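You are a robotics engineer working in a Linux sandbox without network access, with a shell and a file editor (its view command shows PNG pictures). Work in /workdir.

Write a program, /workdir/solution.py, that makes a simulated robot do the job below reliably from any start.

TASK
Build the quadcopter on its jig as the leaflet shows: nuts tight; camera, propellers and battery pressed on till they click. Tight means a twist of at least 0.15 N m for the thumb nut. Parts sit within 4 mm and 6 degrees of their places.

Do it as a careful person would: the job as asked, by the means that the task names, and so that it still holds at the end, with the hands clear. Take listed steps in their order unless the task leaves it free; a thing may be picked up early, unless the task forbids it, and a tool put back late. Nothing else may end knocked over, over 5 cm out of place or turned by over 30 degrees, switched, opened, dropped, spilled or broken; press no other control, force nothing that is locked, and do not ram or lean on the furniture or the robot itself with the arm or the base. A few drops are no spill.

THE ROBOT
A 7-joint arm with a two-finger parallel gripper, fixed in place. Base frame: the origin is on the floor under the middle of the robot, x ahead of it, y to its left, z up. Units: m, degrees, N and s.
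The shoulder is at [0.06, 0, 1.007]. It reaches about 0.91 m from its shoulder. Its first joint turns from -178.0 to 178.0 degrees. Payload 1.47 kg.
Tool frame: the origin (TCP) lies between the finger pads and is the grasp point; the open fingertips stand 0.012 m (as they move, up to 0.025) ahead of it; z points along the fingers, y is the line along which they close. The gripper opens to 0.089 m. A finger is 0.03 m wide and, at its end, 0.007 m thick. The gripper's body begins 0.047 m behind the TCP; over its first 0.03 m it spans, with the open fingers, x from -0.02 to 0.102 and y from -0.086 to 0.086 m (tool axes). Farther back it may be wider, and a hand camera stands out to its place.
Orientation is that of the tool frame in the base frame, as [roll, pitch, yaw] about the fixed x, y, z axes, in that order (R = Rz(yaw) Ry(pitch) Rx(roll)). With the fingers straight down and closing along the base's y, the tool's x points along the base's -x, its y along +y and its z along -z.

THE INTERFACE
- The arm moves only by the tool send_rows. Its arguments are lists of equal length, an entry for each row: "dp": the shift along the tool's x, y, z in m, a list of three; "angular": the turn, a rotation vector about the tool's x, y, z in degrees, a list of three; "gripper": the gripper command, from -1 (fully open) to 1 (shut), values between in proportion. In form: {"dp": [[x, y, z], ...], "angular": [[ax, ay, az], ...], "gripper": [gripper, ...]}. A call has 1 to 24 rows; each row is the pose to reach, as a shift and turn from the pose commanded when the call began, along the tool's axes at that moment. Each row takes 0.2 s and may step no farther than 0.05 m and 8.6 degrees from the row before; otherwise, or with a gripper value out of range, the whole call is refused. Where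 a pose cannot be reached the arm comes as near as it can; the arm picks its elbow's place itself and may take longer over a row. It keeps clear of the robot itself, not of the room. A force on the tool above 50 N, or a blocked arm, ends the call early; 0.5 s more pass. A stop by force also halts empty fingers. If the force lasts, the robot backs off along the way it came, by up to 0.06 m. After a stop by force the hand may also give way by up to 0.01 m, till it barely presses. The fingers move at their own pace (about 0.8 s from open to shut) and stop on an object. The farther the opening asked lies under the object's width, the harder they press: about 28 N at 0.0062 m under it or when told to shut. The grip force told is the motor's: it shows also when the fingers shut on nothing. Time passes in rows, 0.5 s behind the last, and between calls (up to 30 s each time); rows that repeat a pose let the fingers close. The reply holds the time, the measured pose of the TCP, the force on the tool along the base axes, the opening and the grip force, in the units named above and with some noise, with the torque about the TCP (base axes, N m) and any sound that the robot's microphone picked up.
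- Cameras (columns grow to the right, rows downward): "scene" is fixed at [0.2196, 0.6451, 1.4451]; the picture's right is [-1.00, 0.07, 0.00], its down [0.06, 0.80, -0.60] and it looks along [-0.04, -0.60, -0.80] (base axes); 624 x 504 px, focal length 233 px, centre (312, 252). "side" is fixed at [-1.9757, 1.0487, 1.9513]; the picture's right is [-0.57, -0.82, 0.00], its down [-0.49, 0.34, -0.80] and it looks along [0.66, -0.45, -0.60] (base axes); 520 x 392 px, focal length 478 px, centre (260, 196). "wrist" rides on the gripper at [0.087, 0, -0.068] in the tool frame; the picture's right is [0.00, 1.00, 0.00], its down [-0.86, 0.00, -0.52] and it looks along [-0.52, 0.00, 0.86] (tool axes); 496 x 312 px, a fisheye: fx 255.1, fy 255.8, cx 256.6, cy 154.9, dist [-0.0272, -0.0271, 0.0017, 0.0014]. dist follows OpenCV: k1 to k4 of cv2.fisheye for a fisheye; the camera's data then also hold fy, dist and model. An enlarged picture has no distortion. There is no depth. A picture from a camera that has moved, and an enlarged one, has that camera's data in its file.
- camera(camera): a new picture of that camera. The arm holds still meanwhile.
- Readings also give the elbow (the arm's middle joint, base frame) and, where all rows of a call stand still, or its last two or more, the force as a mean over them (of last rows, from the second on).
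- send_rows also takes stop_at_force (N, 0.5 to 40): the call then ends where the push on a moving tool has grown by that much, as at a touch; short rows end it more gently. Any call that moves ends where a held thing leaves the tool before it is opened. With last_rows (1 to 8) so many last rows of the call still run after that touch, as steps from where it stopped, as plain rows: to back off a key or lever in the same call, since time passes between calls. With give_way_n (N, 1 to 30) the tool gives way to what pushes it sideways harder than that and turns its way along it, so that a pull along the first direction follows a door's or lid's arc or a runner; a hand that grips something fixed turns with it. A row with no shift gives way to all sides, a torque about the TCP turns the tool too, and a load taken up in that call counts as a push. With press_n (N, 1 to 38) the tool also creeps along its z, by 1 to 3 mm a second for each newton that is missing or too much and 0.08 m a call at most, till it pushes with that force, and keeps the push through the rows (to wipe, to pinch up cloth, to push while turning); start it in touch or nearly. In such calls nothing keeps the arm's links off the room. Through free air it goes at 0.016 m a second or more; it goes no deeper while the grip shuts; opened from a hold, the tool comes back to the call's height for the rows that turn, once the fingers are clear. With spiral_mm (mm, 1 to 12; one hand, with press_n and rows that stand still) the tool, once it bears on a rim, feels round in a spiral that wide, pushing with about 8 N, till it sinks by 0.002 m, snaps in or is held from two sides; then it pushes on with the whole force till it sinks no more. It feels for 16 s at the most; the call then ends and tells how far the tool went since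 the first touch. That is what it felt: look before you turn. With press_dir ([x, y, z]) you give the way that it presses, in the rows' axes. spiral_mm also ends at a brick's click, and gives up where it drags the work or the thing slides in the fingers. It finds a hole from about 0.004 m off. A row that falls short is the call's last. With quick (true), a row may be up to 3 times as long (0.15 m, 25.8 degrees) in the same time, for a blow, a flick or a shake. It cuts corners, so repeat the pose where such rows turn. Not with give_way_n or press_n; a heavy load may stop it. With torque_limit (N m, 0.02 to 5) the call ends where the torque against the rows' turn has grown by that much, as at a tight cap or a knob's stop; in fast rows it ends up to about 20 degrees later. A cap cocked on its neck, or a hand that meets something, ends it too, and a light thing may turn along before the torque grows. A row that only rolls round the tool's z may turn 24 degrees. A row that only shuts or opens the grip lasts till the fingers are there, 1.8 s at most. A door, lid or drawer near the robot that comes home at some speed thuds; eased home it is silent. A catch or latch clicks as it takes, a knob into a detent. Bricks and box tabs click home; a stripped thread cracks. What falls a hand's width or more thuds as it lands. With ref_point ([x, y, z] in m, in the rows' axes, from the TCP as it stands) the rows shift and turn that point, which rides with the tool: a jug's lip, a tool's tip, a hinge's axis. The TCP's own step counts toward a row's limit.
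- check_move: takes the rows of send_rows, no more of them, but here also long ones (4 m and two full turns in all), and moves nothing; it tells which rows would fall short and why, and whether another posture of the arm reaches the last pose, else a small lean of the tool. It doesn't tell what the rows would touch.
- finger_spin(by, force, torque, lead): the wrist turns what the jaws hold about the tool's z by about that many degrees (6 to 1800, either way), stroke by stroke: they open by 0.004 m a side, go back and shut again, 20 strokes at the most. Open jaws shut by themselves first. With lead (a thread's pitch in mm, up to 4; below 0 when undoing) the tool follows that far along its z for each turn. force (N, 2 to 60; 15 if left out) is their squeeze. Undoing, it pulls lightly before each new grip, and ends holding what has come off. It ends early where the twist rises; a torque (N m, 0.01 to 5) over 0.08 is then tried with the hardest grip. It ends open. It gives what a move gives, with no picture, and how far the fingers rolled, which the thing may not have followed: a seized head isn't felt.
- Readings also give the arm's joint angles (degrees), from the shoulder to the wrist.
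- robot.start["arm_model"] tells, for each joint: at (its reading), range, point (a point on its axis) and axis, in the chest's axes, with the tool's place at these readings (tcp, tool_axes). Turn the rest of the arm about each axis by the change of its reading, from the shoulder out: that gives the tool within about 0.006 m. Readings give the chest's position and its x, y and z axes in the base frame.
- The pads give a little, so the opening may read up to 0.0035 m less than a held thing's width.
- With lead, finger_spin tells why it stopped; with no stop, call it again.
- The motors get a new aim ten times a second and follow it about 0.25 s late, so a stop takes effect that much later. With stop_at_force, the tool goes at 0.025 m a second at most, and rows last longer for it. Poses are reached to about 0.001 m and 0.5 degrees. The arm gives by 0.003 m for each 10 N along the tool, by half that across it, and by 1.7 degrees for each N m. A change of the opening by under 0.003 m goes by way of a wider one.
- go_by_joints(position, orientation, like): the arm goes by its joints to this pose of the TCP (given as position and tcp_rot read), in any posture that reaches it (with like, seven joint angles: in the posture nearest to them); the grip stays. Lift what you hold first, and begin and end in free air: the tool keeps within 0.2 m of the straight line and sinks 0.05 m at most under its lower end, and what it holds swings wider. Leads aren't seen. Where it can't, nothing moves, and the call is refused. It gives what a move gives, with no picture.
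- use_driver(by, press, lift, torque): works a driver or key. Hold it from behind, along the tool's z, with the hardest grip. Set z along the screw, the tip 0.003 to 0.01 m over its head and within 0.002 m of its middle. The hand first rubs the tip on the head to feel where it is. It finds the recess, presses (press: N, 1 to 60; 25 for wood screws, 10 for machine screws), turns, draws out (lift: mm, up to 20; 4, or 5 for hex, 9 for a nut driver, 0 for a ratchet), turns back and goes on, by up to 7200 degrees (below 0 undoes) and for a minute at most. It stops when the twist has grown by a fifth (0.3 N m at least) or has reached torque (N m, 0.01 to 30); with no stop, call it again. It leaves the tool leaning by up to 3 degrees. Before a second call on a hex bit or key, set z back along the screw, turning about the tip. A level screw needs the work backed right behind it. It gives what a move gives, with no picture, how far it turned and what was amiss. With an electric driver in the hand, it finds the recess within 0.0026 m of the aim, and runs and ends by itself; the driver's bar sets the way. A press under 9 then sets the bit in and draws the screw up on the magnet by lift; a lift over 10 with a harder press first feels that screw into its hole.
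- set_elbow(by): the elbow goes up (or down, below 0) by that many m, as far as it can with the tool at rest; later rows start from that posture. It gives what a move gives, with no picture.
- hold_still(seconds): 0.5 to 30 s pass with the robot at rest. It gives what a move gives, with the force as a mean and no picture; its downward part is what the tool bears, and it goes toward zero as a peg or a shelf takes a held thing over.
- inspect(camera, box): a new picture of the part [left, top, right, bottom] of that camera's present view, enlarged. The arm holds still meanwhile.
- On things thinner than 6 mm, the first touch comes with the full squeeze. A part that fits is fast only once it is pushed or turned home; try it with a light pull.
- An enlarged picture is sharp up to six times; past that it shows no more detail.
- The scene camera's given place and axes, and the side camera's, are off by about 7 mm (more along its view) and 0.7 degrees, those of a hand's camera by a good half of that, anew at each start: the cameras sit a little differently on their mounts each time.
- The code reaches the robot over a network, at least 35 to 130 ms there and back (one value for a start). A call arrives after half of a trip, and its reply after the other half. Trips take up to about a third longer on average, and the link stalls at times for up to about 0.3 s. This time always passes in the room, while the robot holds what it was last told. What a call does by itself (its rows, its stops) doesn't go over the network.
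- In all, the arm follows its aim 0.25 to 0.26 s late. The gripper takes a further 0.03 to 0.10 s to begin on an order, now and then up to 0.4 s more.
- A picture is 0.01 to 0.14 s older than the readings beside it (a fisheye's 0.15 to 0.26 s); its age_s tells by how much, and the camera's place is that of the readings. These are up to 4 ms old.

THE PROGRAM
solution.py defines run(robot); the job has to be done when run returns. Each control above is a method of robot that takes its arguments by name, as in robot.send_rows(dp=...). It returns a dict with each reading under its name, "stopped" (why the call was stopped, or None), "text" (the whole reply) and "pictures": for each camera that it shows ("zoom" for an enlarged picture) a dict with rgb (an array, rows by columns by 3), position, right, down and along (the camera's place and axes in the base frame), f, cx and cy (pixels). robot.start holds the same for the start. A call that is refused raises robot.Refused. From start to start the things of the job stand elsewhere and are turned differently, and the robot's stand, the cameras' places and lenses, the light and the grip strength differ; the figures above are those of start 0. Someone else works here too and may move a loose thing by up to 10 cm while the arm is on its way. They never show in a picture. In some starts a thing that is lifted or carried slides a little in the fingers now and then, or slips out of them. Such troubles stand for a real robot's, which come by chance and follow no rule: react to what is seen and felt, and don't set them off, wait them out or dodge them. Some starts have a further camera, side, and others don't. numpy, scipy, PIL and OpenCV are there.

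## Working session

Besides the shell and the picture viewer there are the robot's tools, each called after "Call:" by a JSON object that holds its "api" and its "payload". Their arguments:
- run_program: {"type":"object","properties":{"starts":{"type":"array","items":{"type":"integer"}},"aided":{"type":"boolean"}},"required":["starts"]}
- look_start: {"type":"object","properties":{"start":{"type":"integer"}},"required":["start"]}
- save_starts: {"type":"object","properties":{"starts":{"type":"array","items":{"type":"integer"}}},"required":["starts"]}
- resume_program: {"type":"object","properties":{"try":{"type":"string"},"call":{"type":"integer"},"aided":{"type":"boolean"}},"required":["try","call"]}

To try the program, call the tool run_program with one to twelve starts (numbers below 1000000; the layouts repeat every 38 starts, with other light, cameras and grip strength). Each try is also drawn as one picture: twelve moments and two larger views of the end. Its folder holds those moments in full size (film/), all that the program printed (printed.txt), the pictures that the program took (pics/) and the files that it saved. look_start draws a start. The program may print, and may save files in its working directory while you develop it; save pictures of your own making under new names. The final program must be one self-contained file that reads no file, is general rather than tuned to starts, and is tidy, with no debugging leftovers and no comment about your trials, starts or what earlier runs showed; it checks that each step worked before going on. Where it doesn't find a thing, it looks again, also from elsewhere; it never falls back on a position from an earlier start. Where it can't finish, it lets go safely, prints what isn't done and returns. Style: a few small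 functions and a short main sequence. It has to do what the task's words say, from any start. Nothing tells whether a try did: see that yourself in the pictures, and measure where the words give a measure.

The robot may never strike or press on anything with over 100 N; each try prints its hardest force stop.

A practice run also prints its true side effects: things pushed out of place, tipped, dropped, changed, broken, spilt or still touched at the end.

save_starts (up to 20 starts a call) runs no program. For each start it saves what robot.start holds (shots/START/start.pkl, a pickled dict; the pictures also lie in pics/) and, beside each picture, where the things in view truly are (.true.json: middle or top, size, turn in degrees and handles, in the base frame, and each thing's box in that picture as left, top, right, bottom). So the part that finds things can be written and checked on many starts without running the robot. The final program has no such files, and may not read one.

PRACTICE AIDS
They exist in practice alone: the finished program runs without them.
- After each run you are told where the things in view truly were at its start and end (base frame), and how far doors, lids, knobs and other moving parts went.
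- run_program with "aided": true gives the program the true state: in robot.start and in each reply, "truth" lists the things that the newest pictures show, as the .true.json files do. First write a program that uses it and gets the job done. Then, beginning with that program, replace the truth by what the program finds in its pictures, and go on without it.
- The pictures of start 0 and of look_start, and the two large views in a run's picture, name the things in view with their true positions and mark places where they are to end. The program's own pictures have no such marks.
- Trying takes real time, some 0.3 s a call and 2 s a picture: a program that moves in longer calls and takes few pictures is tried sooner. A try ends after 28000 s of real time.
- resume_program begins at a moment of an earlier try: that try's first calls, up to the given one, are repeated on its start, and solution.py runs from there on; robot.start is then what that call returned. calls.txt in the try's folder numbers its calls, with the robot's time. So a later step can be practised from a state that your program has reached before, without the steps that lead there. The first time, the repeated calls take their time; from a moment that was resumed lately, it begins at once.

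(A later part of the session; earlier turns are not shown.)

```bash
cd /workdir && cat src/h_job.py; cat tmp/rt3.py; cat tmp/lib.py; cat tmp/dev.py
```

```text
# ---------------------------------------------------------------- the job

class Job:
    """The leaflet's steps, and the clearing up that they need."""

    def __init__(self, robot):
        self.arm = Arm(robot)
        self.eyes = Eyes(self.arm)
        self.hands = Hands(self.arm, self.eyes)
        self.built, self.shaken = {}, False

    @property
    def scene(self):
        return self.eyes.scene

    def seat(self, step):
        """Where the step's part belongs, going by the part that carries it."""
        frame = self.scene.jig.T @ ON_JIG
        if step.host is None:
            return frame
        host, back = self.built[step.host], inv(STEPS[step.host].seat)
        return min(host.T @ host.kind.twins @ back, key=lambda T: angle_between(T, frame)) @ step.seat

    def park(self, thing, views, depth=0):
        """Stand a loose part on a free place, or first one that keeps the fingers from it; failing that, shove it."""
        upper = self.scene.lying_on(thing)
        if upper and depth < 3:
            return self.park(*self.eyes.find(upper.kind, upper), depth + 1)
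        grip = parking_grip(thing, self.scene)
        if grip:
            self.hands.pick(thing, grip, views)
            return self.hands.set_down(grip.goal)
        for other in self.scene.neighbours(thing) if depth < 3 else ():
            if parking_grip(thing, self.scene, other):
                return self.park(*self.eyes.find(other.kind, other), depth + 1)
        shove = best_shove(thing, self.scene)
        if not shove:
            raise Trouble(f"the fingers cannot get at the {thing.kind.name}")
        return self.hands.shove(thing, *shove)

    def clear_jig(self, step):
        """Park the parts that lie in the way, but for one that this step can take straight from there."""
        for _ in range(12):
            things = sorted((t for t in self.scene.in_the_way() if t.tries < 3), key=lambda t: (t.kind is step.kind, t.tries))
            if not things or (len(things) == 1 and things[0].kind is step.kind):
                return
            thing, views = self.eyes.find(things[0].kind, things[0])
            if thing in self.scene.in_the_way():
                thing.tries += 1
                self.park(thing, views)
                thing.tries -= 1

    def check_seat(self, thing, goal):
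        """Whether the part is seen to sit in its seat, at a first look or at a second and more searching one."""
        if self.scene.seated(thing, self.eyes.two_looks(thing.middle, thing.shape.radius + 15)):
            return True
        return self.eyes.study(thing) and thing.kind.apart(thing.T, goal) < 2 and abs(thing.T - goal)[2, 3] < 1.8

    def check_frame(self):
        """Measure the bottom plate and the arms anew while they lie open; what has left its seat counts as loose again."""
        for number in sorted(self.built) if len(self.built) <= FRAME else ():
            thing = self.built[number]
            thing.loose = True
            if 0 in self.built and self.check_seat(thing, self.seat(STEPS[number])):
                thing.loose = False
            else:
                del self.built[number]
        self.shaken = False

    def put_in(self, thing, goal, step):
        """Put the part that is held into its seat, make it fast if the step asks for that, and check the result."""
        self.arm.clicked, self.shaken = False, True
        if step.fix == "screw":
            goal = turned(goal, wound_back(goal @ inv(self.hands.held)))
        self.hands.insert(goal, step)
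        if step.fix == "screw":
            self.hands.run_down(goal)
        elif step.fix == "click":
            self.hands.press_home(goal)
        else:
            self.hands.let_go()
        thing.T = goal
        self.scene.things.append(thing)
        if not (self.arm.clicked if step.fix == "click" else self.check_seat(thing, goal)):
            if step.fix == "screw":
                self.hands.run_up(goal)
            raise Trouble(f"the {thing.kind.name} is not in its seat")
        thing.loose = self.shaken = False

    def fit(self, step):
        """Bring the step's part to its seat and return it, or only make it easier to get at."""
        if step.kind in PROPELLERS.values():
            motor = self.built[step.host]
            self.scene.seated(motor, self.eyes.two_looks(carry(motor.T, (-10, 0, 15)), 45), 5)
        thing, views = self.eyes.find(step.kind)
        goals = self.seat(step) @ step.kind.twins
        thing.tries += 1
        crowd = self.scene.neighbours(thing, 25)
        if crowd and thing.tries % 3 == 0:
            return self.park(*self.eyes.find(crowd[0].kind, crowd[0]))
        grip = best_grip(thing, goals, np.zeros(len(goals)), self.scene.room(thing), step)
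        if self.scene.lying_on(thing) or not grip or (grip.merit < 0.2 and not thing.parked):
            self.park(thing, views)
            thing.tries -= 1
            return None
        self.hands.pick(thing, grip, views)
        self.put_in(thing, grip.goal, step)
        return thing

    def recover(self):
        """After a mishap, put down what is still held, look for what was dropped, and check what may have been moved."""
        if self.hands.thing:
            self.hands.set_down()
        if self.hands.dropped:
            thing, self.hands.dropped = self.hands.dropped, None
            self.eyes.trace(thing)
        if self.shaken:
            self.check_frame()

    def advance(self):
        """Have one go at the first step that is not done, and tell whether it is done now."""
        self.recover()
        number = min(set(range(len(STEPS))) - set(self.built))
        self.clear_jig(STEPS[number])
        thing = self.fit(STEPS[number])
        if thing:
            self.built[number], self.shaken = thing, len(self.built) + 1 == FRAME
        return bool(thing)

    def build(self, count):
        """Work through the leaflet till this many parts are fitted, and tell whether they are."""
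        for _ in range(count + 10):
            if len(self.built) < count and not self.keep_trying(self.advance, 14):
                break
        return len(self.built) == count

    def tighten_nuts(self):
        """Tighten the nuts by turns, so that the stack stays level, till one is found still tight or each has had two goes."""
        seats = [thing.T for thing in self.built.values() if thing.kind is NUT]
        for turn in range(1, 5):
            if self.hands.tighten(seats[turn % 2]) and turn > 2:
                break
        return True

    def keep_trying(self, action, count):
        """Repeat the action till it tells that it has worked, this many times at the most."""
        for _ in range(count):
            try:
                if action():
                    return True
            except (Trouble, ValueError, self.arm.robot.Refused) as trouble:
                print(trouble)
        return False

    def withdraw(self):
        """Lower whatever is still held till it touches, let go, and take the hand clear."""
        if self.hands.thing:
            self.hands.feel_to(shifted(self.arm.T, -150 * UP), 3)
            self.hands.let_go()
        self.arm.line(shifted(self.arm.T, 90 * UP), rest=2)
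        return True


def run(robot):
    job = Job(robot)
    stacked = job.keep_trying(job.eyes.survey, 3) and job.build(STACK)
    tight = stacked and job.keep_trying(job.tighten_nuts, 3)
    if stacked:
        job.build(len(STEPS))
    job.keep_trying(job.withdraw, 2)
    undone = [step.kind.name for number, step in enumerate(STEPS) if number not in job.built]
    if undone or not tight:
        print("not done:", ", ".join(undone + ["tightening the nuts"] * (not tight)))
import sys; sys.path.insert(0,'/workdir/tmp')
from lib import *
import collections
def why(self,goal,room,load=NOTHING,opening=None):
        fingers = [finger_points(round(width))[::2] for width in np.linspace(self.opening, opening or self.opening, 3)]
        before, after, points = (np.vstack([BODY_POINTS, load[::2], *some]) for some in (fingers[:1], fingers[2:], fingers))
        C=collections.Counter()
        def drawn_back(T, inward, straighten):
            heading, lean = heading_and_lean(T)
            T = shifted(pointing_down(heading, lean * (1 - straighten)), T[:3, 3] + (room.middle - T[:3, 3]) * [inward, inward, 0])
            return shifted(T, UP * max(0, room.middle[2] + (40 if len(load) else 58) - carry(T, points)[:, 2].min()))
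        for (first, last), extra in itertools.product(DRAW_BACKS, (0, -360, 360)):
            way = room.way_over(drawn_back(self.T, *first), drawn_back(goal, *last), extra, points)
            if not way: C[extra,'noway']+=1; continue
            rise, rest = between(self.T, way[0]), [T for pair in zip(way, [*way[1:], goal]) for T in between(*pair, 48, 0, 8)]
            fine, stretch, rolls = posture(np.array(rise + rest))
            rolls = np.unwrap(rolls, period=360)
            rolls += 360 * round((self.wrist - rolls[0]) / 360)
            C[(extra,)+tuple(int(x) for x in (np.abs(rolls).max() < max(186, abs(rolls[0]) + 3),stretch.max() < 645,(fine | (stretch > 600))[2:].all(),(not first[0] or room.near.gap(np.array(between(self.T, way[0], 6, 0, 2)), before).min() > -1),(not last[0] or room.near.gap(np.array(between(way[-1], goal, 6, 0, 2)), after).min() > -1)))]+=1
        return C
for run,pic,st,name,n in (('023_start23',111,'08','camera',8),('023_start24',36,'00','yellow propeller',None),('023_start84',160,'18','battery',18)):
    d=pk(run,pic); sc=state(run,st,d['things']); t=min(sc.loose(KINDS[name]),key=lambda t:distance(t.T,d['tool']))
    G=inv(t.T)@d['tool']@at(z=32); arm=Arm.__new__(Arm); arm.T=shifted(t.T@G,12*UP); arm.opening=19; arm.wrist=posture(arm.T)[2]
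    print(run,posture(arm.T),heading_and_lean(arm.T))
    for k in range(1 if n else 6):
        if n: goals=sc.jig.T@ON_JIG@STEPS[n].seat@t.kind.twins; g=best_grip(t,goals,np.zeros(len(goals)),sc.room(t),STEPS[n]); above=STEPS[n].guided+7
        else: g=parking_grip(t,sc); above=14
        arm.T=shifted(t.T@g.G,12*UP); arm.wrist=posture(arm.T)[2]; arm.opening=g.faces.width
        goal=shifted(g.goal,above*UP)@g.G; load=carry(inv(g.G),t.shape.skin)
        print(' ',gs(g),np.array(posture(arm.T)),np.array(posture(goal)),heading_and_lean(goal),bool(arm.route(goal,sc.room(t),load)))
        if not arm.route(goal,sc.room(t),load): print('   ',why(arm,goal,sc.room(t),load).most_common(9))
import pickle,sys,time,os
sys.path.insert(0,'/workdir/tmp')
from mk import sheet
for _f in ('a_geom','b_parts','c_arm','d_vision','e_bench','f_grips','g_hands','h_job'):
    if os.path.exists(f'/workdir/src/{_f}.py'): exec(compile(open(f'/workdir/src/{_f}.py').read(),_f,'exec'))
np.set_printoptions(precision=2,suppress=True,linewidth=150)
STARTS=(0,1,2,4,5,6,7,8,9,10,11)
def pics(s): return pickle.load(open(f'/workdir/runs/008_start{s}/log.pkl','rb'))
def start(s): return pickle.load(open(f'/workdir/shots/{s}/start.pkl','rb'))
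def overlay(v,items,scale=1,gamma=.75):
    im=cv2.resize(v.rgb,None,fx=scale,fy=scale,interpolation=cv2.INTER_CUBIC); im=(255*(im/255.)**gamma).astype(np.uint8)
    for sh,T in items:
        k,out,ci,co=sh.outline(carry(inv(T),v.eye))
        for u,a,b in zip((v.project(sh.points[k],T)+.5)*scale-.5,ci,co):
            if abs(u).max()<5000: cv2.circle(im,(int(u[0]*16),int(u[1]*16)),6,(0,255,0) if a!=b else (255,0,255),-1,cv2.LINE_AA,4)
    return im
PAL=np.array([(0,0,0),(90,120,150),(190,170,110),(30,30,30),(150,150,150),(255,255,255),(0,0,0),(0,0,80),(255,0,0),(255,120,0),(200,150,0),(0,0,0),(255,255,0),(0,200,0),(0,200,200),(0,60,255),(160,0,255)],np.uint8)
def classes(v):
    p=v.planes.astype(int).copy(); p[0]=60; p[6]=0; p[7]=0; p[11]=0; im=PAL[p.argmax(0)]; im[p.argmax(0)==0]=(255,150,255); return im
KINDS={k.name:k for k in [JIG,*CARDS,*SEARCH_ORDER]}
def rd(run): return run if '/' in run else '/workdir/runs/'+run
def pk(run,i): return pickle.load(open(f'{rd(run)}/p{i:03d}.pkl','rb'))
def view(run,i,holding=False):
    d=pk(run,i); p=dict(d['picture']); p['rgb']=cv2.imdecode(p['rgb'],1); v=View(p,d['T'].copy(),d['gains']); v.d=d; v.index=i
    v.in_front=[(finger_solids(d['opening']),d['tool'])]
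    if not d['held']: v.hidden|=v.mask(*v.in_front[0])
    return v
def state(run,name='C',things=None):
    st=pickle.load(open(f'{rd(run)}/state{name}.pkl','rb')); sc=Scene.__new__(Scene); sc.things=[]
    for n,T,l,p in things or st['things']: t=Thing(KINDS[n],T,l); t.parked=p; sc.things.append(t)
    sc.jig=sc.things[0]; sc.table=sc.jig.T[2,3]-8; sc.backdrop=Relief(st['frame'],st['heights'].astype(np.float32)); sc.clear=Relief(st['frame'],st['clear'].astype(np.float32)); sc.bare=Relief(st['frame'],0*sc.clear.heights); sc.elbow_room=Relief(st['frame'],cv2.distanceTransform(np.uint8(sc.backdrop.heights<120),cv2.DIST_L2,5)); sc.inland=Relief(st['frame'],cv2.distanceTransform(np.uint8(sc.backdrop.heights>-100),cv2.DIST_L2,5)); sc.st=st; sc.reserve()
    return sc
def ps(T): return '%s %s'%(T[:3,3].round(2),turn_of(T).round(1))
def gs(g):
    if not g: return 'None'
    h,l=heading_and_lean(g.G); pl=(pose(turn=(0,0,-h))@pose(l))[:3,3]
    return 'w%.0f m%.2f drop%.1f pitch%.0f roll%.0f tip%s'%(g.faces.width,g.merit,g.drop,pl[1],pl[0],carry(g.G,(0,0,tip_reach(g.faces.width))).round(1))
# ---- development logging
import sys,pickle,time,base64,zlib,traceback,resource,builtins
np.set_printoptions(precision=2,suppress=True,linewidth=200)
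KINDS={k.name:k for k in [JIG,*CARDS,*SEARCH_ORDER]}
class D: stept=0; patience=750; calls=0; t=0; pics=0; log=None; job=None; truth=None; sheet=[]; n=0; limit=16; t0=time.time(); views=[]
def log(*a): builtins.print('%4d %6.1f'%(D.calls,D.t),*a,file=D.log,flush=True)
def print(*a):
    if a and isinstance(a[0],ValueError): log(traceback.format_exc())
    log('!!',*a); builtins.print(D.calls,*a); D.n+=1
    if D.n>D.limit: raise KeyboardInterrupt
class Spy:
    def __init__(s,r): s.r=r; s.start=r.start; s.Refused=r.Refused
    def __getattr__(s,name):
        def f(**k):
            try: r=getattr(s.r,name)(**k)
            except Exception as e: log('REFUSED',name,e); raise
            D.calls+=1; D.t=r.get('time_s',D.t); o={a:b for a,b in k.items() if a not in('dp','angular','gripper','press_dir')}
            if D.stept and D.t-D.stept>D.patience: log('TOO LONG'); raise KeyboardInterrupt
            if r.get('truth'): D.truth=r['truth']
            if name in('inspect','camera'): D.pics+=1; return r
            extra=[l for l in r['text'].splitlines() if not re.match(r'(time_s|position|tcp_rot|ft_force|moment|opening|grip_force|joint angles|elbow|chest|joints allow|mean force)',l)]
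            log('  .',name[:9],len(k.get('dp',())),o if name!='go_by_joints' else '','z%.1f'%(r['position'][2]*1000),'j'+','.join('%.0f'%a for a in r['joint angles']),'F',r['ft_force'],'M',r['moment'],'o%.1f'%(r['opening']*1000),'g%.0f'%r['grip_force'],'STOP '+r['stopped'].replace('the force on the tool changed by as much as was asked','touch').replace("; the commanded pose now lies on the row's line, as far along as the tool got",'').replace('stopped in ','')[:110] if r['stopped'] else '',' | '.join(e for e in extra if not e.startswith('stopped in'))[:300])
            return r
        return f
def ps(T): return '%s %s'%(T[:3,3].round(2),turn_of(T).round(1))
def over(v,items,label):
    im=(255*(v.rgb/255.)**.7).astype(np.uint8)
    for sh,T in items:
        k,out,ci,co=sh.outline(carry(inv(T),v.eye))
        for u in v.project(sh.points[k],T)[::2]:
            if abs(u).max()<5000: cv2.circle(im,(int(u[0]*16),int(u[1]*16)),10,(0,255,0),-1,cv2.LINE_AA,4)
    cv2.putText(im,'%d %s'%(v.index,label),(4,16),0,.55,(255,0,255),2); cv2.imwrite('v%03d.jpg'%v.index,im[...,::-1],[1,88])
def safe(f,*a):
    try: return f and f(*a)
    except Exception: log('DEVBUG',traceback.format_exc()[-300:])
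def wrapm(cls,name,after=None,before=None):
    f=getattr(cls,name)
    def g(s,*a,**k):
        b=safe(before,s,*a); r=f(s,*a,**k); safe(after,s,r,b,*a)
        return r
    setattr(cls,name,g)
def things_of(sc): return [(t.kind.name,t.T.copy(),t.loose,t.parked) for t in sc.things]
def _pic(s,r,b,*a): D.last=r
wrapm(Arm,'picture',_pic)
def _snap(s,v,b,*a,**k):
    v.index=D.pics; D.view=v; p=dict(D.last); p['rgb']=cv2.imencode('.png',p['rgb'])[1]
    h=D.job.hands
    pickle.dump(dict(picture=p,gains=v.gains,T=v.T,mount=s.arm.mount,tool=s.arm.T,opening=s.arm.opening,things=things_of(s.scene) if s.scene else [],held=(h.thing.kind.name,h.held) if h.thing else None,call=D.calls),open('p%03d.pkl'%v.index,'wb'))
wrapm(Eyes,'snap',_snap)
def tru(t):
    tr=D.truth['things'] if isinstance(D.truth,dict) else D.truth
    if not tr: return ''
    x=min(tr,key=lambda x:np.linalg.norm(np.array(x['centre'])*1000-t.middle)); d=np.array(x['centre'])*1000-t.middle
    return 'TRUE d%s t%s y%.0f'%(d.round(1),x.get('tilt'),(x['yaw']-bearing(t.T[:3,0])+45)%90-45) if np.linalg.norm(d)<20 else ''
def desc(t): return '%s fit%.2f at%s t%.0f %s'%(t.kind.name,getattr(t,'fit',0),carry(inv(D.job.scene.jig.T),t.middle).round(),tilt_of(t.T),tru(t))
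def _upd(s,r,b,views,*a,**k):
    for v in views: over(v,[(t.shape,t.T) for t in s.things if t.kind not in CARDS and v.shows(t.skin).any()],'update')
    now=set(s.things)
    for t in now-set(b): log('   + found',desc(t))
    for t in set(b)-now: log('   - lost',desc(t))
wrapm(Scene,'update',_upd,lambda s,*a,**k:list(s.things))
wrapm(Eyes,'find',lambda s,r,b,*a:log('find',desc(r[0]),[v.index for v in r[1]]))
wrapm(Eyes,'calibrate',lambda s,r,b,*a:(log('calibrated',ps(inv(HAND_CAMERA)@s.arm.mount),ps(s.scene.jig.T)),[over(v,[(JIG.shape,s.scene.jig.T)],'cal') for v in r]))
wrapm(Scene,'confirm',lambda s,r,b,t,vs,v:(log('confirm',r,v.index,ps(inv(b)@t.T)),over(v,[(t.shape,t.T)],'confirm')),lambda s,t,*a:t.T.copy())
def gs(g):
    h,l=heading_and_lean(g.G); pl=(pose(turn=(0,0,-h))@pose(l))[:3,3]
    return 'w%.0f m%.2f drop%.1f pitch%.0f roll%.0f tip%s'%(g.faces.width,g.merit,g.drop,pl[1],pl[0],carry(g.G,(0,0,tip_reach(g.faces.width))).round(1))
wrapm(Hands,'pick',None,lambda s,t,g,*a:log('pick',t.kind.name,gs(g),'to',carry(inv(s.scene.jig.T),g.goal[:3,3]).round()))
def heldinfo(s,b):
    P=s.grip.frame[:3,3]; o=''
    for T,f in s.fits: H=inv(s.arm.T)@T; o+=' | %.2f d%s r%s'%(f,(carry(H,P)-carry(b,P)).round(1),turn_of(H@inv(b)).round(1))
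    return o+' '+tru(Thing(s.thing.kind,s.part))
wrapm(Hands,'measure_held',lambda s,r,b,*a:(log('held',D.view.index,'%.2f'%r,heldinfo(s,b)),over(D.view,[(s.thing.shape,s.arm.T@s.held)],'held')),lambda s,*a:s.held.copy())
wrapm(Hands,'insert',lambda s,r,b,goal,*a:log('inserted',ps(inv(goal)@s.arm.T@s.held)))
wrapm(Hands,'feel_to',lambda s,r,b,*a:log('   left %.1f'%r))
def save(job,name):
    sc=job.scene
    pickle.dump(dict(call=D.calls,things=things_of(sc),gains=job.eyes.gains,mount=job.arm.mount,frame=sc.backdrop.frame,
      heights=sc.backdrop.heights.astype(np.int16),clear=sc.clear.heights.astype(np.int16),grip=job.arm.grip),open(name,'wb'))
D.seen=set()
def _do(s):
    n=min(set(range(len(STEPS)))-set(s.built))
    if n not in D.seen: D.seen.add(n); D.stept=D.t; log('==== STEP',n,STEPS[n].kind.name,'real %.0f cpu %.0f mem %.0f'%(time.time()-D.t0,time.process_time(),resource.getrusage(0).ru_maxrss/1e3)); save(s,'state%02d.pkl'%n)
def _done(s,r,b):
    if not r: return
    n,t=list(s.built.items())[-1]; step=STEPS[n]; log('BUILT',t.kind.name,min((ps(inv(s.seat(step)@W)@t.T) for W in sorted(t.kind.twins,key=lambda W:np.abs(s.seat(step)@W-t.T).sum())[:1])),tru(t))
wrapm(Job,'advance',_done,_do)
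wrapm(Job,'check_frame',lambda s,r,b:log('frame',sorted(s.built)))
wrapm(Hands,'turn_nut',lambda s,r,b,by,*a:log('turned %.0f of %.0f'%(r,by),a,'M %.2f'%s.arm.twist))
wrapm(Hands,'tighten',lambda s,r,b,*a:log('TIGHT',r),lambda s,*a:setattr(D,'stept',D.t))
wrapm(Hands,'shove',None,lambda s,t,a,w:log('SHOVE',desc(t),w,heading_and_lean(a)))
wrapm(Hands,'rub',lambda s,r,b,*a:log('rub',a,(s.arm.T-b)[:3,3].round(1)),lambda s,*a:s.arm.T)
wrapm(Hands,'lower',lambda s,r,b,goal,step:log('lowered',r,'%.1f'%s.height_over(goal)))
wrapm(Arm,'unfold',lambda s,r,b,*a:log('UNFOLD',b,s.reply['joint angles']),lambda s,*a:s.reply['joint angles'])
def _final(s):
    if not s.scene or s.hands.thing or len(s.built)<14: return
    try:
        for k in (12,13):
            t=s.built[k]; vs=s.eyes.two_looks(t.middle,40); log('final nut',ps(inv(s.seat(STEPS[k]))@shifted(s.seat(STEPS[k]),(refine(t.shape,t.T,vs,FREE,s.scene.around(t))[0]-s.seat(STEPS[k]))[:3,3])),tru(t))
        for v in s.eyes.two_looks(carry(s.scene.jig.T,(0,0,30)),135): over(v,[],'end'); log('end picture',v.index)
    except Trouble as e: log(e)
wrapm(Job,'withdraw',None,_final)
wrapm(Eyes,'survey',lambda s,r,b:(log('==== CLEAR',[desc(t) for t in s.scene.in_the_way()],'missing',[k.name for k in SEARCH_ORDER if s.scene.missing(k)]),save(D.job,'stateC.pkl')))
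wrapm(Scene,'seated',lambda s,r,b,t,v,*a:(log('check',t.kind.name,r,'%.2f %.2f'%s.check[1:],ps(inv(b)@s.check[0]),D.view.index,tru(t)),[over(w,[(t.shape,s.check[0])],'seat') for w in v]),lambda s,t,*a:t.T.copy())
wrapm(Hands,'set_down',lambda s,r,b,*a:log('parked',desc(s.scene.things[-1])))
def _init(s,r,b,*a): D.job=s
wrapm(Job,'__init__',_init)
_run=run
def run(robot):
    D.log=open('out.txt','w'); robot=Spy(robot); D.truth=robot.start.get('truth')
    try: _run(robot)
    except (Exception,KeyboardInterrupt): log(traceback.format_exc()); builtins.print(traceback.format_exc()[-120:])
    log('END real %.0f cpu %.0f'%(time.time()-D.t0,time.process_time()))
```

```bash
cd /workdir && sed -i "s/'camera',8)/'camera',None)/; s/'battery',18)/'battery',None)/" tmp/rt3.py && time python tmp/rt3.py; for s in 23 24 84; do grep -B8 -A3 "no free way" runs/023_start$s/out.txt | cut -c1-220; echo; done
```

```text
023_start23 (np.True_, np.float64(418.4871833143212), np.float64(116.08332058976812)) (np.float64(-152.5261486701262), array([ 16.68, -17.09,   0.  ]))
  w19 m-0.83 drop1.0 pitch-68 roll-3 tip[ 2.3 -0.3 10.9] [  1.   417.72 115.75] [  1.   431.78 136.64] (np.float64(-33.493336316157226), array([-33.37, -41.59,   0.  ])) True
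  w19 m-0.82 drop1.0 pitch-68 roll-3 tip[ 2.3 -0.3 10.9] [  1.   417.72 115.75] [  1.   526.09 130.77] (np.float64(-63.493336316157254), array([-49.69, -19.33,   0.  ])) True
  w19 m-0.82 drop1.0 pitch-68 roll-3 tip[ 2.3 -0.3 10.9] [  1.   417.72 115.75] [  1.   431.78 136.64] (np.float64(-33.493336316157226), array([-33.37, -41.59,   0.  ])) True
  w19 m-0.81 drop1.0 pitch-68 roll-3 tip[ 2.3 -0.3 10.9] [  1.   417.72 115.75] [  1.   509.73 131.58] (np.float64(-63.493336316157254), array([-49.69, -19.33,   0.  ])) True
  w19 m-0.83 drop1.0 pitch-68 roll-3 tip[ 2.3 -0.3 10.9] [  1.   417.73 115.75] [   1.    408.48 -151.08] (np.float64(56.506663683842746), array([ 41.59, -33.37,   0.  ])) True
  w19 m-0.82 drop1.0 pitch-68 roll-3 tip[ 2.3 -0.3 10.9] [  1.   417.72 115.75] [  1.   512.64 130.86] (np.float64(-63.493336316157254), array([-49.69, -19.33,   0.  ])) True
023_start24 (np.True_, np.float64(555.2267135297335), np.float64(-114.6090261428034)) (np.float64(179.01173440020148), array([-17.44,  -5.59,   0.  ]))
  w14 m-0.48 drop0.1 pitch12 roll-7 tip[8.9 0.1 5.6] [   1.    555.56 -114.9 ] [  1.   450.18 -11.77] (np.float64(30.73663600845071), array([-12.08,   6.81,   0.  ])) True
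  w14 m-0.49 drop0.1 pitch12 roll-7 tip[8.9 0.1 5.6] [   1.    555.56 -114.9 ] [  1.   460.   -11.39] (np.float64(30.73663600845071), array([-12.08,   6.81,   0.  ])) True
  w14 m-0.48 drop0.1 pitch12 roll-7 tip[8.9 0.1 5.6] [   1.    555.56 -114.9 ] [  1.   450.18 -11.77] (np.float64(30.73663600845071), array([-12.08,   6.81,   0.  ])) True
  w14 m-0.50 drop0.1 pitch12 roll-7 tip[8.9 0.1 5.6] [   1.    555.56 -114.9 ] [  1.   450.18 -11.77] (np.float64(30.73663600845071), array([-12.08,   6.81,   0.  ])) True
  w14 m-0.49 drop0.1 pitch12 roll-7 tip[8.9 0.1 5.6] [   1.    555.56 -114.9 ] [  1.   479.62  11.36] (np.float64(0.736636008450696), array([-7.05, 11.94,  0.  ])) True
  w14 m-0.50 drop0.1 pitch12 roll-7 tip[8.9 0.1 5.6] [   1.    555.56 -114.9 ] [  1.   479.62  11.36] (np.float64(0.736636008450696), array([-7.05, 11.94,  0.  ])) True
023_start84 (np.True_, np.float64(349.11017546139027), np.float64(-53.67224428586199)) (np.float64(83.8818171052855), array([-16.01,  -5.45,   0.  ]))
  w54 m-0.16 drop1.0 pitch-45 roll0 tip[-0.  -1.6 10.4] [  1.   391.07 130.42] [  1.   478.56 144.51] (np.float64(-90.00000000000001), array([-45.,   0.,   0.])) True
  w54 m-0.17 drop1.0 pitch-45 roll0 tip[-0.  -1.6 10.4] [  1.   391.07 130.42] [  1.   489.66 143.88] (np.float64(-90.00000000000001), array([-45.,   0.,   0.])) True
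  w54 m-0.14 drop0.0 pitch36 roll-6 tip[-0.1  0.6 12.8] [  1.   349.23 -53.21] [  1.   542.04  -8.85] (np.float64(32.276971453071), array([-24.38,  27.27,   0.  ])) True
  w54 m-0.16 drop1.0 pitch-45 roll0 tip[-0.  -1.6 10.4] [  1.   391.07 130.42] [  1.   456.45 145.7 ] (np.float64(-90.00000000000001), array([-45.,   0.,   0.])) True
  w54 m-0.15 drop1.0 pitch-45 roll0 tip[-0.  -1.6 10.4] [  1.   391.07 130.42] [  1.   386.01 141.75] (np.float64(-60.00000000000002), array([-38.97, -22.5 ,   0.  ])) True
  w54 m-0.15 drop0.0 pitch36 roll-6 tip[-0.1  0.6 12.8] [  1.   349.23 -53.21] [  1.   494.51 -21.37] (np.float64(62.276971453070956), array([-34.75,  11.43,   0.  ])) True
 399  664.3   . send_rows 3 {} z809.6 j34,22,111 F [-1.0, 0.9, 1.1] M [0.03, 0.02, -0.02] o26.8 g0  
 400  664.3 confirm True 111 [0.03 0.06 0.01] [ 0.1 -0.1  0. ]
 401  665.6   . send_rows 3 {'stop_at_force': 5} z801.3 j33,23,110 F [0.4, 1.2, 0.6] M [0.02, 0.0, -0.02] o26.8 g0  
 402  666.7   . send_rows 3 {'stop_at_force': 5} z792.8 j33,25,109 F [0.8, -0.2, 0.8] M [0.02, 0.01, 0.03] o26.8 g0  
 403  669.3   . send_rows 10 {'stop_at_force': 3} z779.3 j32,28,107 F [-0.2, 0.2, 0.4] M [0.01, 0.05, -0.03] o26.8 g0  
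 403  669.3    left -0.2
 404  670.5   . send_rows 2 {} z779.4 j32,28,107 F [0.0, -0.7, 0.8] M [0.03, -0.04, -0.01] o19.2 g28  
 405  671.9   . send_rows 4 {} z790.3 j33,26,110 F [0.6, -0.1, 0.0] M [0.01, 0.01, 0.0] o19.2 g28  
 405  671.9 !! there is no free way for the arm
 406  679.1   . send_rows 20 {} z790.2 j86,48,116 F [-0.3, 0.1, 0.0] M [0.0, 0.0, 0.0] o19.2 g28  
 407  680.5   . set_elbow 0 {'by': 0.3} z790.7 j57,31,138 F [0.7, -0.3, 0.6] M [-0.01, -0.02, 0.0] o19.2 g28  out of reach, approached as far as the arm can: row 1
 408  681.7   . send_rows 3 {} z787.7 j57,32,138 F [-0.7, -0.2, -0.4] M [0.01, 0.02, 0.06] o19.2 g28  

  87  163.9   . send_rows 14 {} z799.1 j32,49,-101 F [0.0, 0.0, -0.4] M [-0.03, 0.01, -0.01] o22.1 g0  
  88  163.9 confirm True 36 [-0.03 -0.26  0.3 ] [-0.1  0.3  0.1]
  89  165.2   . send_rows 3 {'stop_at_force': 5} z793.1 j31,49,-102 F [-1.0, 0.1, -0.8] M [0.02, 0.04, -0.02] o22.1 g0  
  90  166.4   . send_rows 3 {'stop_at_force': 5} z785.0 j31,50,-102 F [0.2, 0.0, -0.7] M [-0.03, -0.03, 0.02] o22.1 g0  
  91  168.9   . send_rows 10 {'stop_at_force': 3} z770.9 j31,50,-101 F [0.3, 0.8, 0.0] M [0.02, -0.01, 0.0] o22.1 g0  
  91  168.9    left 0.4
  92  170.1   . send_rows 2 {} z771.2 j31,50,-101 F [0.0, -0.1, 0.4] M [0.0, -0.03, 0.0] o13.1 g28  
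  93  171.4   . send_rows 4 {} z784.4 j31,49,-102 F [-0.7, 0.1, -0.3] M [-0.01, -0.01, 0.0] o13.1 g28  
  93  171.4 !! there is no free way for the arm
  94  178.5   . send_rows 22 {} z812.8 j21,19,28 F [0.7, -0.2, -0.8] M [-0.02, -0.02, -0.03] o13.1 g28  
  95  183.5   . send_rows 22 {} z812.1 j17,15,134 F [0.4, 0.3, -0.8] M [0.01, 0.02, -0.01] o13.1 g28  
  96  185.0   . send_rows 5 {} z788.1 j16,18,137 F [-0.5, -0.3, 0.0] M [0.01, -0.03, 0.01] o13.1 g28  

 759 1294.7   . send_rows 8 {} z809.2 j33,8,-61 F [-0.3, -0.2, 0.5] M [-0.02, 0.0, 0.0] o61.8 g0  
 760 1294.7 confirm True 160 [-0.08 -0.06 -0.06] [-0.2  0.2  0. ]
 761 1296.1   . send_rows 3 {'stop_at_force': 5} z800.8 j33,10,-60 F [-0.3, 0.0, -0.2] M [0.0, 0.01, 0.02] o61.8 g0  
 762 1297.2   . send_rows 3 {'stop_at_force': 5} z791.8 j32,12,-61 F [-0.9, -0.1, 0.1] M [0.03, -0.03, 0.0] o61.8 g0  
 763 1299.8   . send_rows 10 {'stop_at_force': 3} z777.2 j31,15,-61 F [0.2, -0.1, -0.3] M [0.02, 0.02, 0.01] o61.8 g0  
 763 1299.8    left -0.8
 764 1301.2   . send_rows 2 {} z777.4 j31,15,-61 F [-0.3, 0.6, 0.5] M [-0.04, 0.01, -0.01] o56.2 g28  
 765 1302.4   . send_rows 3 {} z788.9 j31,12,-61 F [0.1, 0.0, -1.3] M [0.01, 0.0, 0.02] o56.2 g28  
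 765 1302.4 !! there is no free way for the arm
 766 1306.4   . send_rows 7 {} z790.3 j46,29,-49 F [1.0, 0.0, -0.4] M [0.03, 0.01, 0.0] o56.2 g28  
 767 1306.4 held 161 1.73  | 0.24 d[0. 0. 0.] r[ 0.1  0.  -0.1] | 0.64 d[ 0.2 -0.6  1.6] r[ 6.2  3.4 -1.3] 
 768 1309.3   . send_rows 11 {'stop_at_force': 2.5} z776.2 j50,30,-42 F [0.7, -0.2, -0.2] M [-0.01, 0.01, 0.0] o56.2 g28 STOP row 10: touch 

real	0m15.903s
user	0m15.255s
sys	0m0.816s
```

```bash
cd /workdir && cat src/d_vision.py
```

```text
# ---------------------------------------------------------------- seeing

HUES = {"red": (-23, 9, 0.35), "orange": (1, 8, 0.45), "gold": (15, 5, 0.4), "brass": (20, 11, 0.35),
        "yellow": (23, 7, 0.4), "green": (110, 24, 0.22), "teal": (148, 9, 0.4), "blue": (182, 11, 0.4),
        "purple": (235, 22, 0.2)}
UNSURE = 90
RANDOM = np.random.default_rng(0)


def ramp(x, zero, one):
    return np.clip((x - zero) / (one - zero), 0, 1)


def chroma(rgb):
    """Brightness, and the colour's place along blue to red and along purple to green."""
    r, g, b = np.moveaxis(rgb, -1, 0)
    value = (r + g + b) / 3
    return value, (r - b) / (value + 50), (g - (r + b) / 2) * 1.155 / (value + 50)


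def colour_planes(rgb):
    """How well each pixel fits each of the colours, from 0 to 255."""
    value, warm, green = chroma(rgb)
    strength, hue = np.hypot(warm, green), np.degrees(np.arctan2(green, warm))
    shade = 1 + 0.7 * ramp(value, 110, 30)
    plain = ramp(np.abs(green - 0.02), 0.14, 0.09)

    def band(low, high):
        return plain * ramp(warm / shade, low - 0.02, low + 0.02) * ramp(warm / shade, high + 0.02, high - 0.02)

    planes = {"any": value / 255,
              "table": band(-0.28, -0.112) * ramp(value, 20, 35),
              "tan": band(0.11, 0.27) * ramp(value, 25, 45),
              "black": np.maximum(band(-0.112, 0.13) * ramp(value, 125, 60), ramp(value, 25, 15) * ramp(strength, 0.4, 0.25)),
              "grey": band(-0.112, 0.06) * ramp(value, 30, 60),
              "white": band(-0.07, 0.125) * ramp(value, 60, 110),
              "steel": band(-0.12, 0.13),
              "navy": ramp(value, 100, 50) * ramp(warm, 0.05, -0.1)}
    for name, (middle, width, least) in HUES.items():
        planes[name] = ramp(np.abs(wrap(hue - middle)), width + 5, width - 2) * ramp(strength, least - 0.1, least + 0.1)
    return (np.array([planes[name] for name in COLOURS]) * 255).astype(np.uint8)


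def white_balance(picture):
    """The gains that give the bench top, which is the coolest of the large plain patches, its usual blue-grey."""
    rgb = cv2.GaussianBlur(picture["rgb"], (0, 0), 1.2).reshape(-1, 3).astype(np.float32)
    value, warm, green = chroma(rgb)
    top = plain = (warm > -0.42) & (np.abs(green - 0.02) < 0.12) & (value > 60) & (value < 170)
    if plain.sum() < 200:
        return np.ones(3, np.float32)
    for share in 5, 50, 50, 50, 50, 50:
        top = plain & (np.abs(warm - np.percentile(warm[top], share, method="nearest")) < 0.06)
    gains = np.array([0.86, 1.02, 1.12], np.float32) / np.median(rgb[top] / value[top, None], axis=0)
    return gains / gains.mean()


class View:
    """A picture without distortion, and where it was taken from."""

    def __init__(self, picture, T, gains):
        self.T, self.gains, self.f, self.centre = T, gains, picture["f"], np.array([picture["cx"], picture["cy"]]) - 0.5
        rgb = cv2.GaussianBlur(picture["rgb"].astype(np.float32), (0, 0), 0.7) * gains
        self.planes = colour_planes(rgb)
        self.rgb = np.clip(rgb + 0.5, 0, 255).astype(np.uint8)
        self.size = np.array(self.rgb.shape[1::-1])
        self.hidden = np.pad(np.zeros(self.size[::-1] - 4, bool), 2, constant_values=True)
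        self.eye, self.in_front, self.claims = self.T[:3, 3], [], {}

    def project(self, points, T=np.eye(4)):
        seen = carry((inv(self.T) @ T).astype(np.asarray(points).dtype), points)
        return seen[..., :2] * (self.f / np.maximum(seen[..., 2:], 5)) + self.centre.astype(seen.dtype)

    def rays(self, pixels):
        return unit(np.column_stack([(pixels - self.centre) / self.f, np.ones(len(pixels))])) @ self.T[:3, :3].T

    def cells(self, pixels):
        x, y = np.moveaxis((pixels + 0.5).astype(np.int32), -1, 0)
        return np.clip(y, 0, self.size[1] - 1), np.clip(x, 0, self.size[0] - 1)

    def shows(self, points):
        return ~self.hidden[self.cells(self.project(points))]

    def mask(self, solids, T, grow=2):
        mask = np.zeros(self.size[::-1], np.uint8)
        for solid in solids:
            hull = cv2.convexHull(np.clip(self.project(solid.corners, T), -9999, 9999).round().astype(np.int32))
            cv2.fillConvexPoly(mask, hull, 1)
        return cv2.dilate(mask, np.ones((2 * grow + 1,) * 2, np.uint8)) > 0

    def claim(self, thing):
        """The pixels that this thing accounts for."""
        key = thing.kind.name, thing.T.tobytes()
        if key not in self.claims:
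            self.claims[key] = False
            if self.shows(thing.skin).any():
                for colour in {s.colour for s in thing.shape.solids} - {"any", "tan", thing.kind.ground}:
                    solids = [s for s in thing.shape.solids if s.colour == colour]
                    self.claims[key] |= self.mask(solids, thing.T, 3) & (self.planes[COLOURS.index(colour)] > 25)
        return self.claims[key]

    def unexplained(self, things):
        """The colour planes, with what is hidden or belongs to these things marked as unsure."""
        taken = self.hidden.copy()
        for thing in things:
            taken |= self.claim(thing)
        planes = self.planes.copy()
        np.copyto(planes[1:], UNSURE, where=taken)
        return planes


def likeness(shape, poses, view, planes, count=96):
    """For each pose, how well the shape's colour borders agree with the picture, from 0 to 1."""
    eyes = np.einsum("nji,nj->ni", poses[:, :3, :3], view.eye - poses[:, :3, 3])
    ways = shape.pairs_from(eyes)
    y, x = view.cells(view.project(shape.pairs[ways, :, :count].reshape(len(poses), -1, 3), poses))
    cell = (y * view.size[0] + x).reshape(len(poses), 2, count)
    fit = planes.ravel()[cell + shape.pair_colours[ways, None, :count] * planes[0].size] / np.float32(255)
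    value = planes.ravel()[cell].astype(np.float32)
    contrast = np.minimum(np.abs(value[:, 0] - value[:, 1]) * 4 / (value[:, 0] + 30), 1)
    return np.mean(fit[:, 0] * (0.25 + 0.75 * np.maximum(1 - fit[:, 1], 0.8 * contrast)), 1)


def jiggled(poses, middle, eye, size, free):
    """Poses shaken about the shape's middle, most of all along the line of sight."""
    count, centres = len(poses), carry(poses, middle)
    size = size * RANDOM.uniform(0.2, 1.3, (count, 1))
    shift = RANDOM.normal(size=(count, 3)) * size * [1, 1, 0]
    shift += unit(centres - eye) * RANDOM.normal(size=(count, 1)) * size * free[0]
    turn = RANDOM.normal(size=(count, 3)) * size * free[1:]
    return pose(centres + shift, turn) @ shifted(poses, -centres)


def climb(score, T, middle, eye, size, free, rounds=9):
    """The best pose near T by a shrinking random search, and its score."""
    poses = T[None]
    for k in range(rounds):
        trial = jiggled(poses[RANDOM.integers(len(poses), size=160)], middle, eye, size * 0.8 ** k, free)
        poses = np.concatenate([poses, trial])
        scores = score(poses)
        order = np.argsort(-scores)[:8]
        poses = poses[order]
    return poses[0], scores[order[0]]


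def find_edges(shape, T, view, reach, others):
    """Where the picture's edges lie beside the shape's: points, image normals, offsets in pixels and weights."""
    k, out, inside, outside = shape.outline(carry(inv(T), view.eye))
    points = carry(T, shape.points[k])
    seen = view.shows(points)
    for solids, frame in others:
        to = carry(inv(frame), points) - carry(inv(frame), view.eye)
        seen &= first_hit(solids, carry(inv(frame), view.eye), unit(to))[0] > np.linalg.norm(to, axis=1) - 1.5
    k, out, inside, outside, points = k[seen], out[seen], inside[seen], outside[seen], points[seen]
    if not len(k):
        return points, np.zeros((0, 2)), np.zeros(0), np.zeros(0)
    pixels = view.project(points)
    normals = unit(view.project(shape.points[k] + 0.1 * shape.along[k], T) - pixels)[:, ::-1] * [1, -1]
    normals *= np.sign(np.sum(normals * (view.project(shape.points[k] + 0.1 * out, T) - pixels), 1))[:, None]
    steps = np.arange(-reach - 4, reach + 5)
    line = (pixels[:, None] + steps[:, None] * normals[:, None]).astype(np.float32)
    rgb = cv2.remap(view.rgb.astype(np.float32), line, None, cv2.INTER_LINEAR, borderMode=cv2.BORDER_REPLICATE)
    slope = np.linalg.norm(rgb[:, 4:-2] - rgb[:, 2:-4], axis=2)
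    before, here, after = slope[:, :-2], slope[:, 1:-1], slope[:, 2:]
    fit = view.planes[(inside[:, None], *view.cells(line))] / 255
    inner, outer = (fit[:, :-8] + fit[:, 1:-7] + fit[:, 2:-6]) / 3, (fit[:, 8:] + fit[:, 7:-1]) / 2
    strength = here / (rgb[:, 4:-4].mean(2) + 30) * (here >= before) * (here > after)
    merit = np.sqrt(ramp(strength, 0.03, 0.5)) * (0.1 + 0.9 * inner) * (1 - 0.5 * outer * (inside != outside)[:, None])
    best = np.arange(len(k)), np.argmax(merit * np.exp(-(steps[4:-4] / (reach + 1)) ** 2), 1)
    a, b, c = before[best], here[best], after[best]
    offsets = steps[4:-4][best[1]] + np.clip(0.5 * (a - c) / np.minimum(a - 2 * b + c, -1e-6), -1, 1)
    return points, normals, offsets, merit[best] * np.where(inside == outside, 0.5, 1)


def refine(shape, T, views, spread, others=(), prior=None, pivot=None, reaches=(10, 7, 5, 3, 2, 2), mount=1e-4):
    """Fit the pose to the edges in the views, and tell what share of the edges was found.

    It may stray from the prior by about spread (shifts and turns, in the pivot's axes). With a mount of some
    millimetres, the camera's place on the hand is fitted too and the views are moved with it."""
    if not views:
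        return T, 0
    prior = T if prior is None else prior
    pivot = at(*carry(T, shape.middle)) if pivot is None else pivot
    nudges = pose(np.eye(6)[:, :3] * 1e-3, np.eye(6)[:, 3:] * 1e-3)
    firmness = np.diag(1 / np.array([*spread, *[mount] * 3, *[mount / 5] * 3]) ** 2)
    for reach in reaches:
        rows = []
        for view in views:
            points, normals, offset, merit = find_edges(shape, T, view, reach, [*others, *view.in_front])
            moves = np.concatenate([pivot @ nudges @ inv(pivot), view.T @ inv(nudges) @ inv(view.T)])
            slopes = np.sum((view.project(points, moves) - view.project(points)) * normals, 2).T * 1e3
            error = 0.4 + 0.08 * view.f / np.linalg.norm(pivot[:3, 3] - view.eye)
            rows.append((slopes, offset, merit, merit * 60 / max(len(merit), 100) / error ** 2))
        J, offset, merit, weight = (np.concatenate(column) for column in zip(*rows))
        drift = inv(pivot) @ T @ inv(prior) @ pivot
        drift, step = np.concatenate([drift[:3, 3], turn_of(drift), np.zeros(6)]), np.zeros(12)
        for _ in range(6):
            trust = weight / (1 + ((offset - J @ step) / (0.35 * reach)) ** 2) ** 2
            step = np.linalg.solve(J.T @ (J * trust[:, None]) + firmness + np.eye(12) * 0.02,
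                                   J.T @ (trust * offset) - firmness @ drift)
        T = pivot @ pose(step[:3], step[3:6]) @ inv(pivot) @ T
        for view in views if mount > 0.1 else ():
            view.T[:] = view.T @ pose(step[6:9], step[9:])
    found = (np.abs(offset - J @ step) < 1.8) * np.minimum(merit * 5, 1)
    return T, found.sum() / max(len(found), 20)


def guesses(kind, view, pixels, ground, count):
    """Random resting poses that put a point of the kind's key colour on one of the pixels."""
    solids = [s for s in kind.shape.solids if s.colour == kind.key]
    ends = np.vstack([s.corners[RANDOM.integers(len(s.corners), size=(40, 2))] for s in solids])
    ends = ends[RANDOM.integers(len(ends), size=count)]
    marks = ends[:, 0] + (ends[:, 1] - ends[:, 0]) * RANDOM.random((count, 1))
    rests = np.array([shifted(R, -UP * carry(R, kind.shape.corners)[:, 2].min()) for R in kind.rests])
    loose = RANDOM.random((count, 1)) ** 2 * kind.loose
    poses = (pose(turn=RANDOM.normal(size=(count, 3)) * loose * [18, 18, 0])
             @ pose(turn=np.outer(RANDOM.uniform(0, 360, count), UP)) @ rests[RANDOM.integers(len(rests), size=count)])
    marks = carry(poses, marks[:, None])[:, 0]
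    rays, spots = view.rays(pixels[RANDOM.integers(len(pixels), size=count)]), view.eye[None]
    for _ in range(2):
        height = ground(spots) + np.maximum(marks[:, 2], 0) + 12 * loose[:, 0]
        spots = view.eye + rays * ((height - view.eye[2]) / np.minimum(rays[:, 2], -0.1))[:, None]
    return shifted(poses, spots - marks)


def distinct(kind, poses, scores, count):
    """The best poses that differ from each other, with their scores."""
    order = np.argsort(-scores)[:12 * count]
    poses, scores = poses[order], scores[order]
    marks = carry(poses[:, None] @ kind.twins[::max(len(kind.twins) // 6, 1)], np.array([kind.shape.low, kind.shape.high]))
    chosen, free = [], np.ones(len(poses), bool)
    while free.any() and len(chosen) < count:
        chosen.append(np.argmax(free))
        free &= np.linalg.norm(marks - marks[chosen[-1], 0], axis=3).max(2).min(1) > 0.3 * kind.shape.radius
    return poses[chosen], scores[chosen]


def best_guesses(kind, view, planes, pixels, ground, count):
    """A few different poses that fit these pixels best, with their scores."""
    def score(poses, samples):
        return np.concatenate([likeness(kind.shape, poses[k:k + 2000], view, planes, samples)
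                               for k in range(0, len(poses), 2000)]) - kind.unrest(poses)

    poses = guesses(kind, view, pixels, ground, count)
    poses = poses[np.argsort(-score(poses, 16))[:count // 8]]
    poses, scores = distinct(kind, poses, score(poses, 48), 48)
    free = (1, 2, 2, 2) if kind.loose else (4, 0, 0, 0.6)
    for size in (4, 3, 2.5, 2, 1.5):
        trials = np.concatenate([poses, jiggled(np.tile(poses, (24, 1, 1)), kind.shape.middle, view.eye, size, free)])
        scores = score(trials, 48).reshape(25, -1)
        poses = trials[np.argmax(scores, 0) * len(poses) + np.arange(len(poses))]
    return list(zip(*distinct(kind, poses, score(poses, 96), 4)[::-1]))


def key_pixels(kind, planes, most=1e9):
    """The pixels in patches of the kind's key colour; large patches are thinned out to this many."""
    mask = cv2.morphologyEx((planes[COLOURS.index(kind.key)] > 140).astype(np.uint8), cv2.MORPH_OPEN, np.ones((2, 2)))
    _, labels, stats, _ = cv2.connectedComponentsWithStats(mask)
    return np.argwhere(mask * RANDOM.random(mask.shape) > np.maximum(1 - most / stats[labels, 4], 0))[:, ::-1]
```

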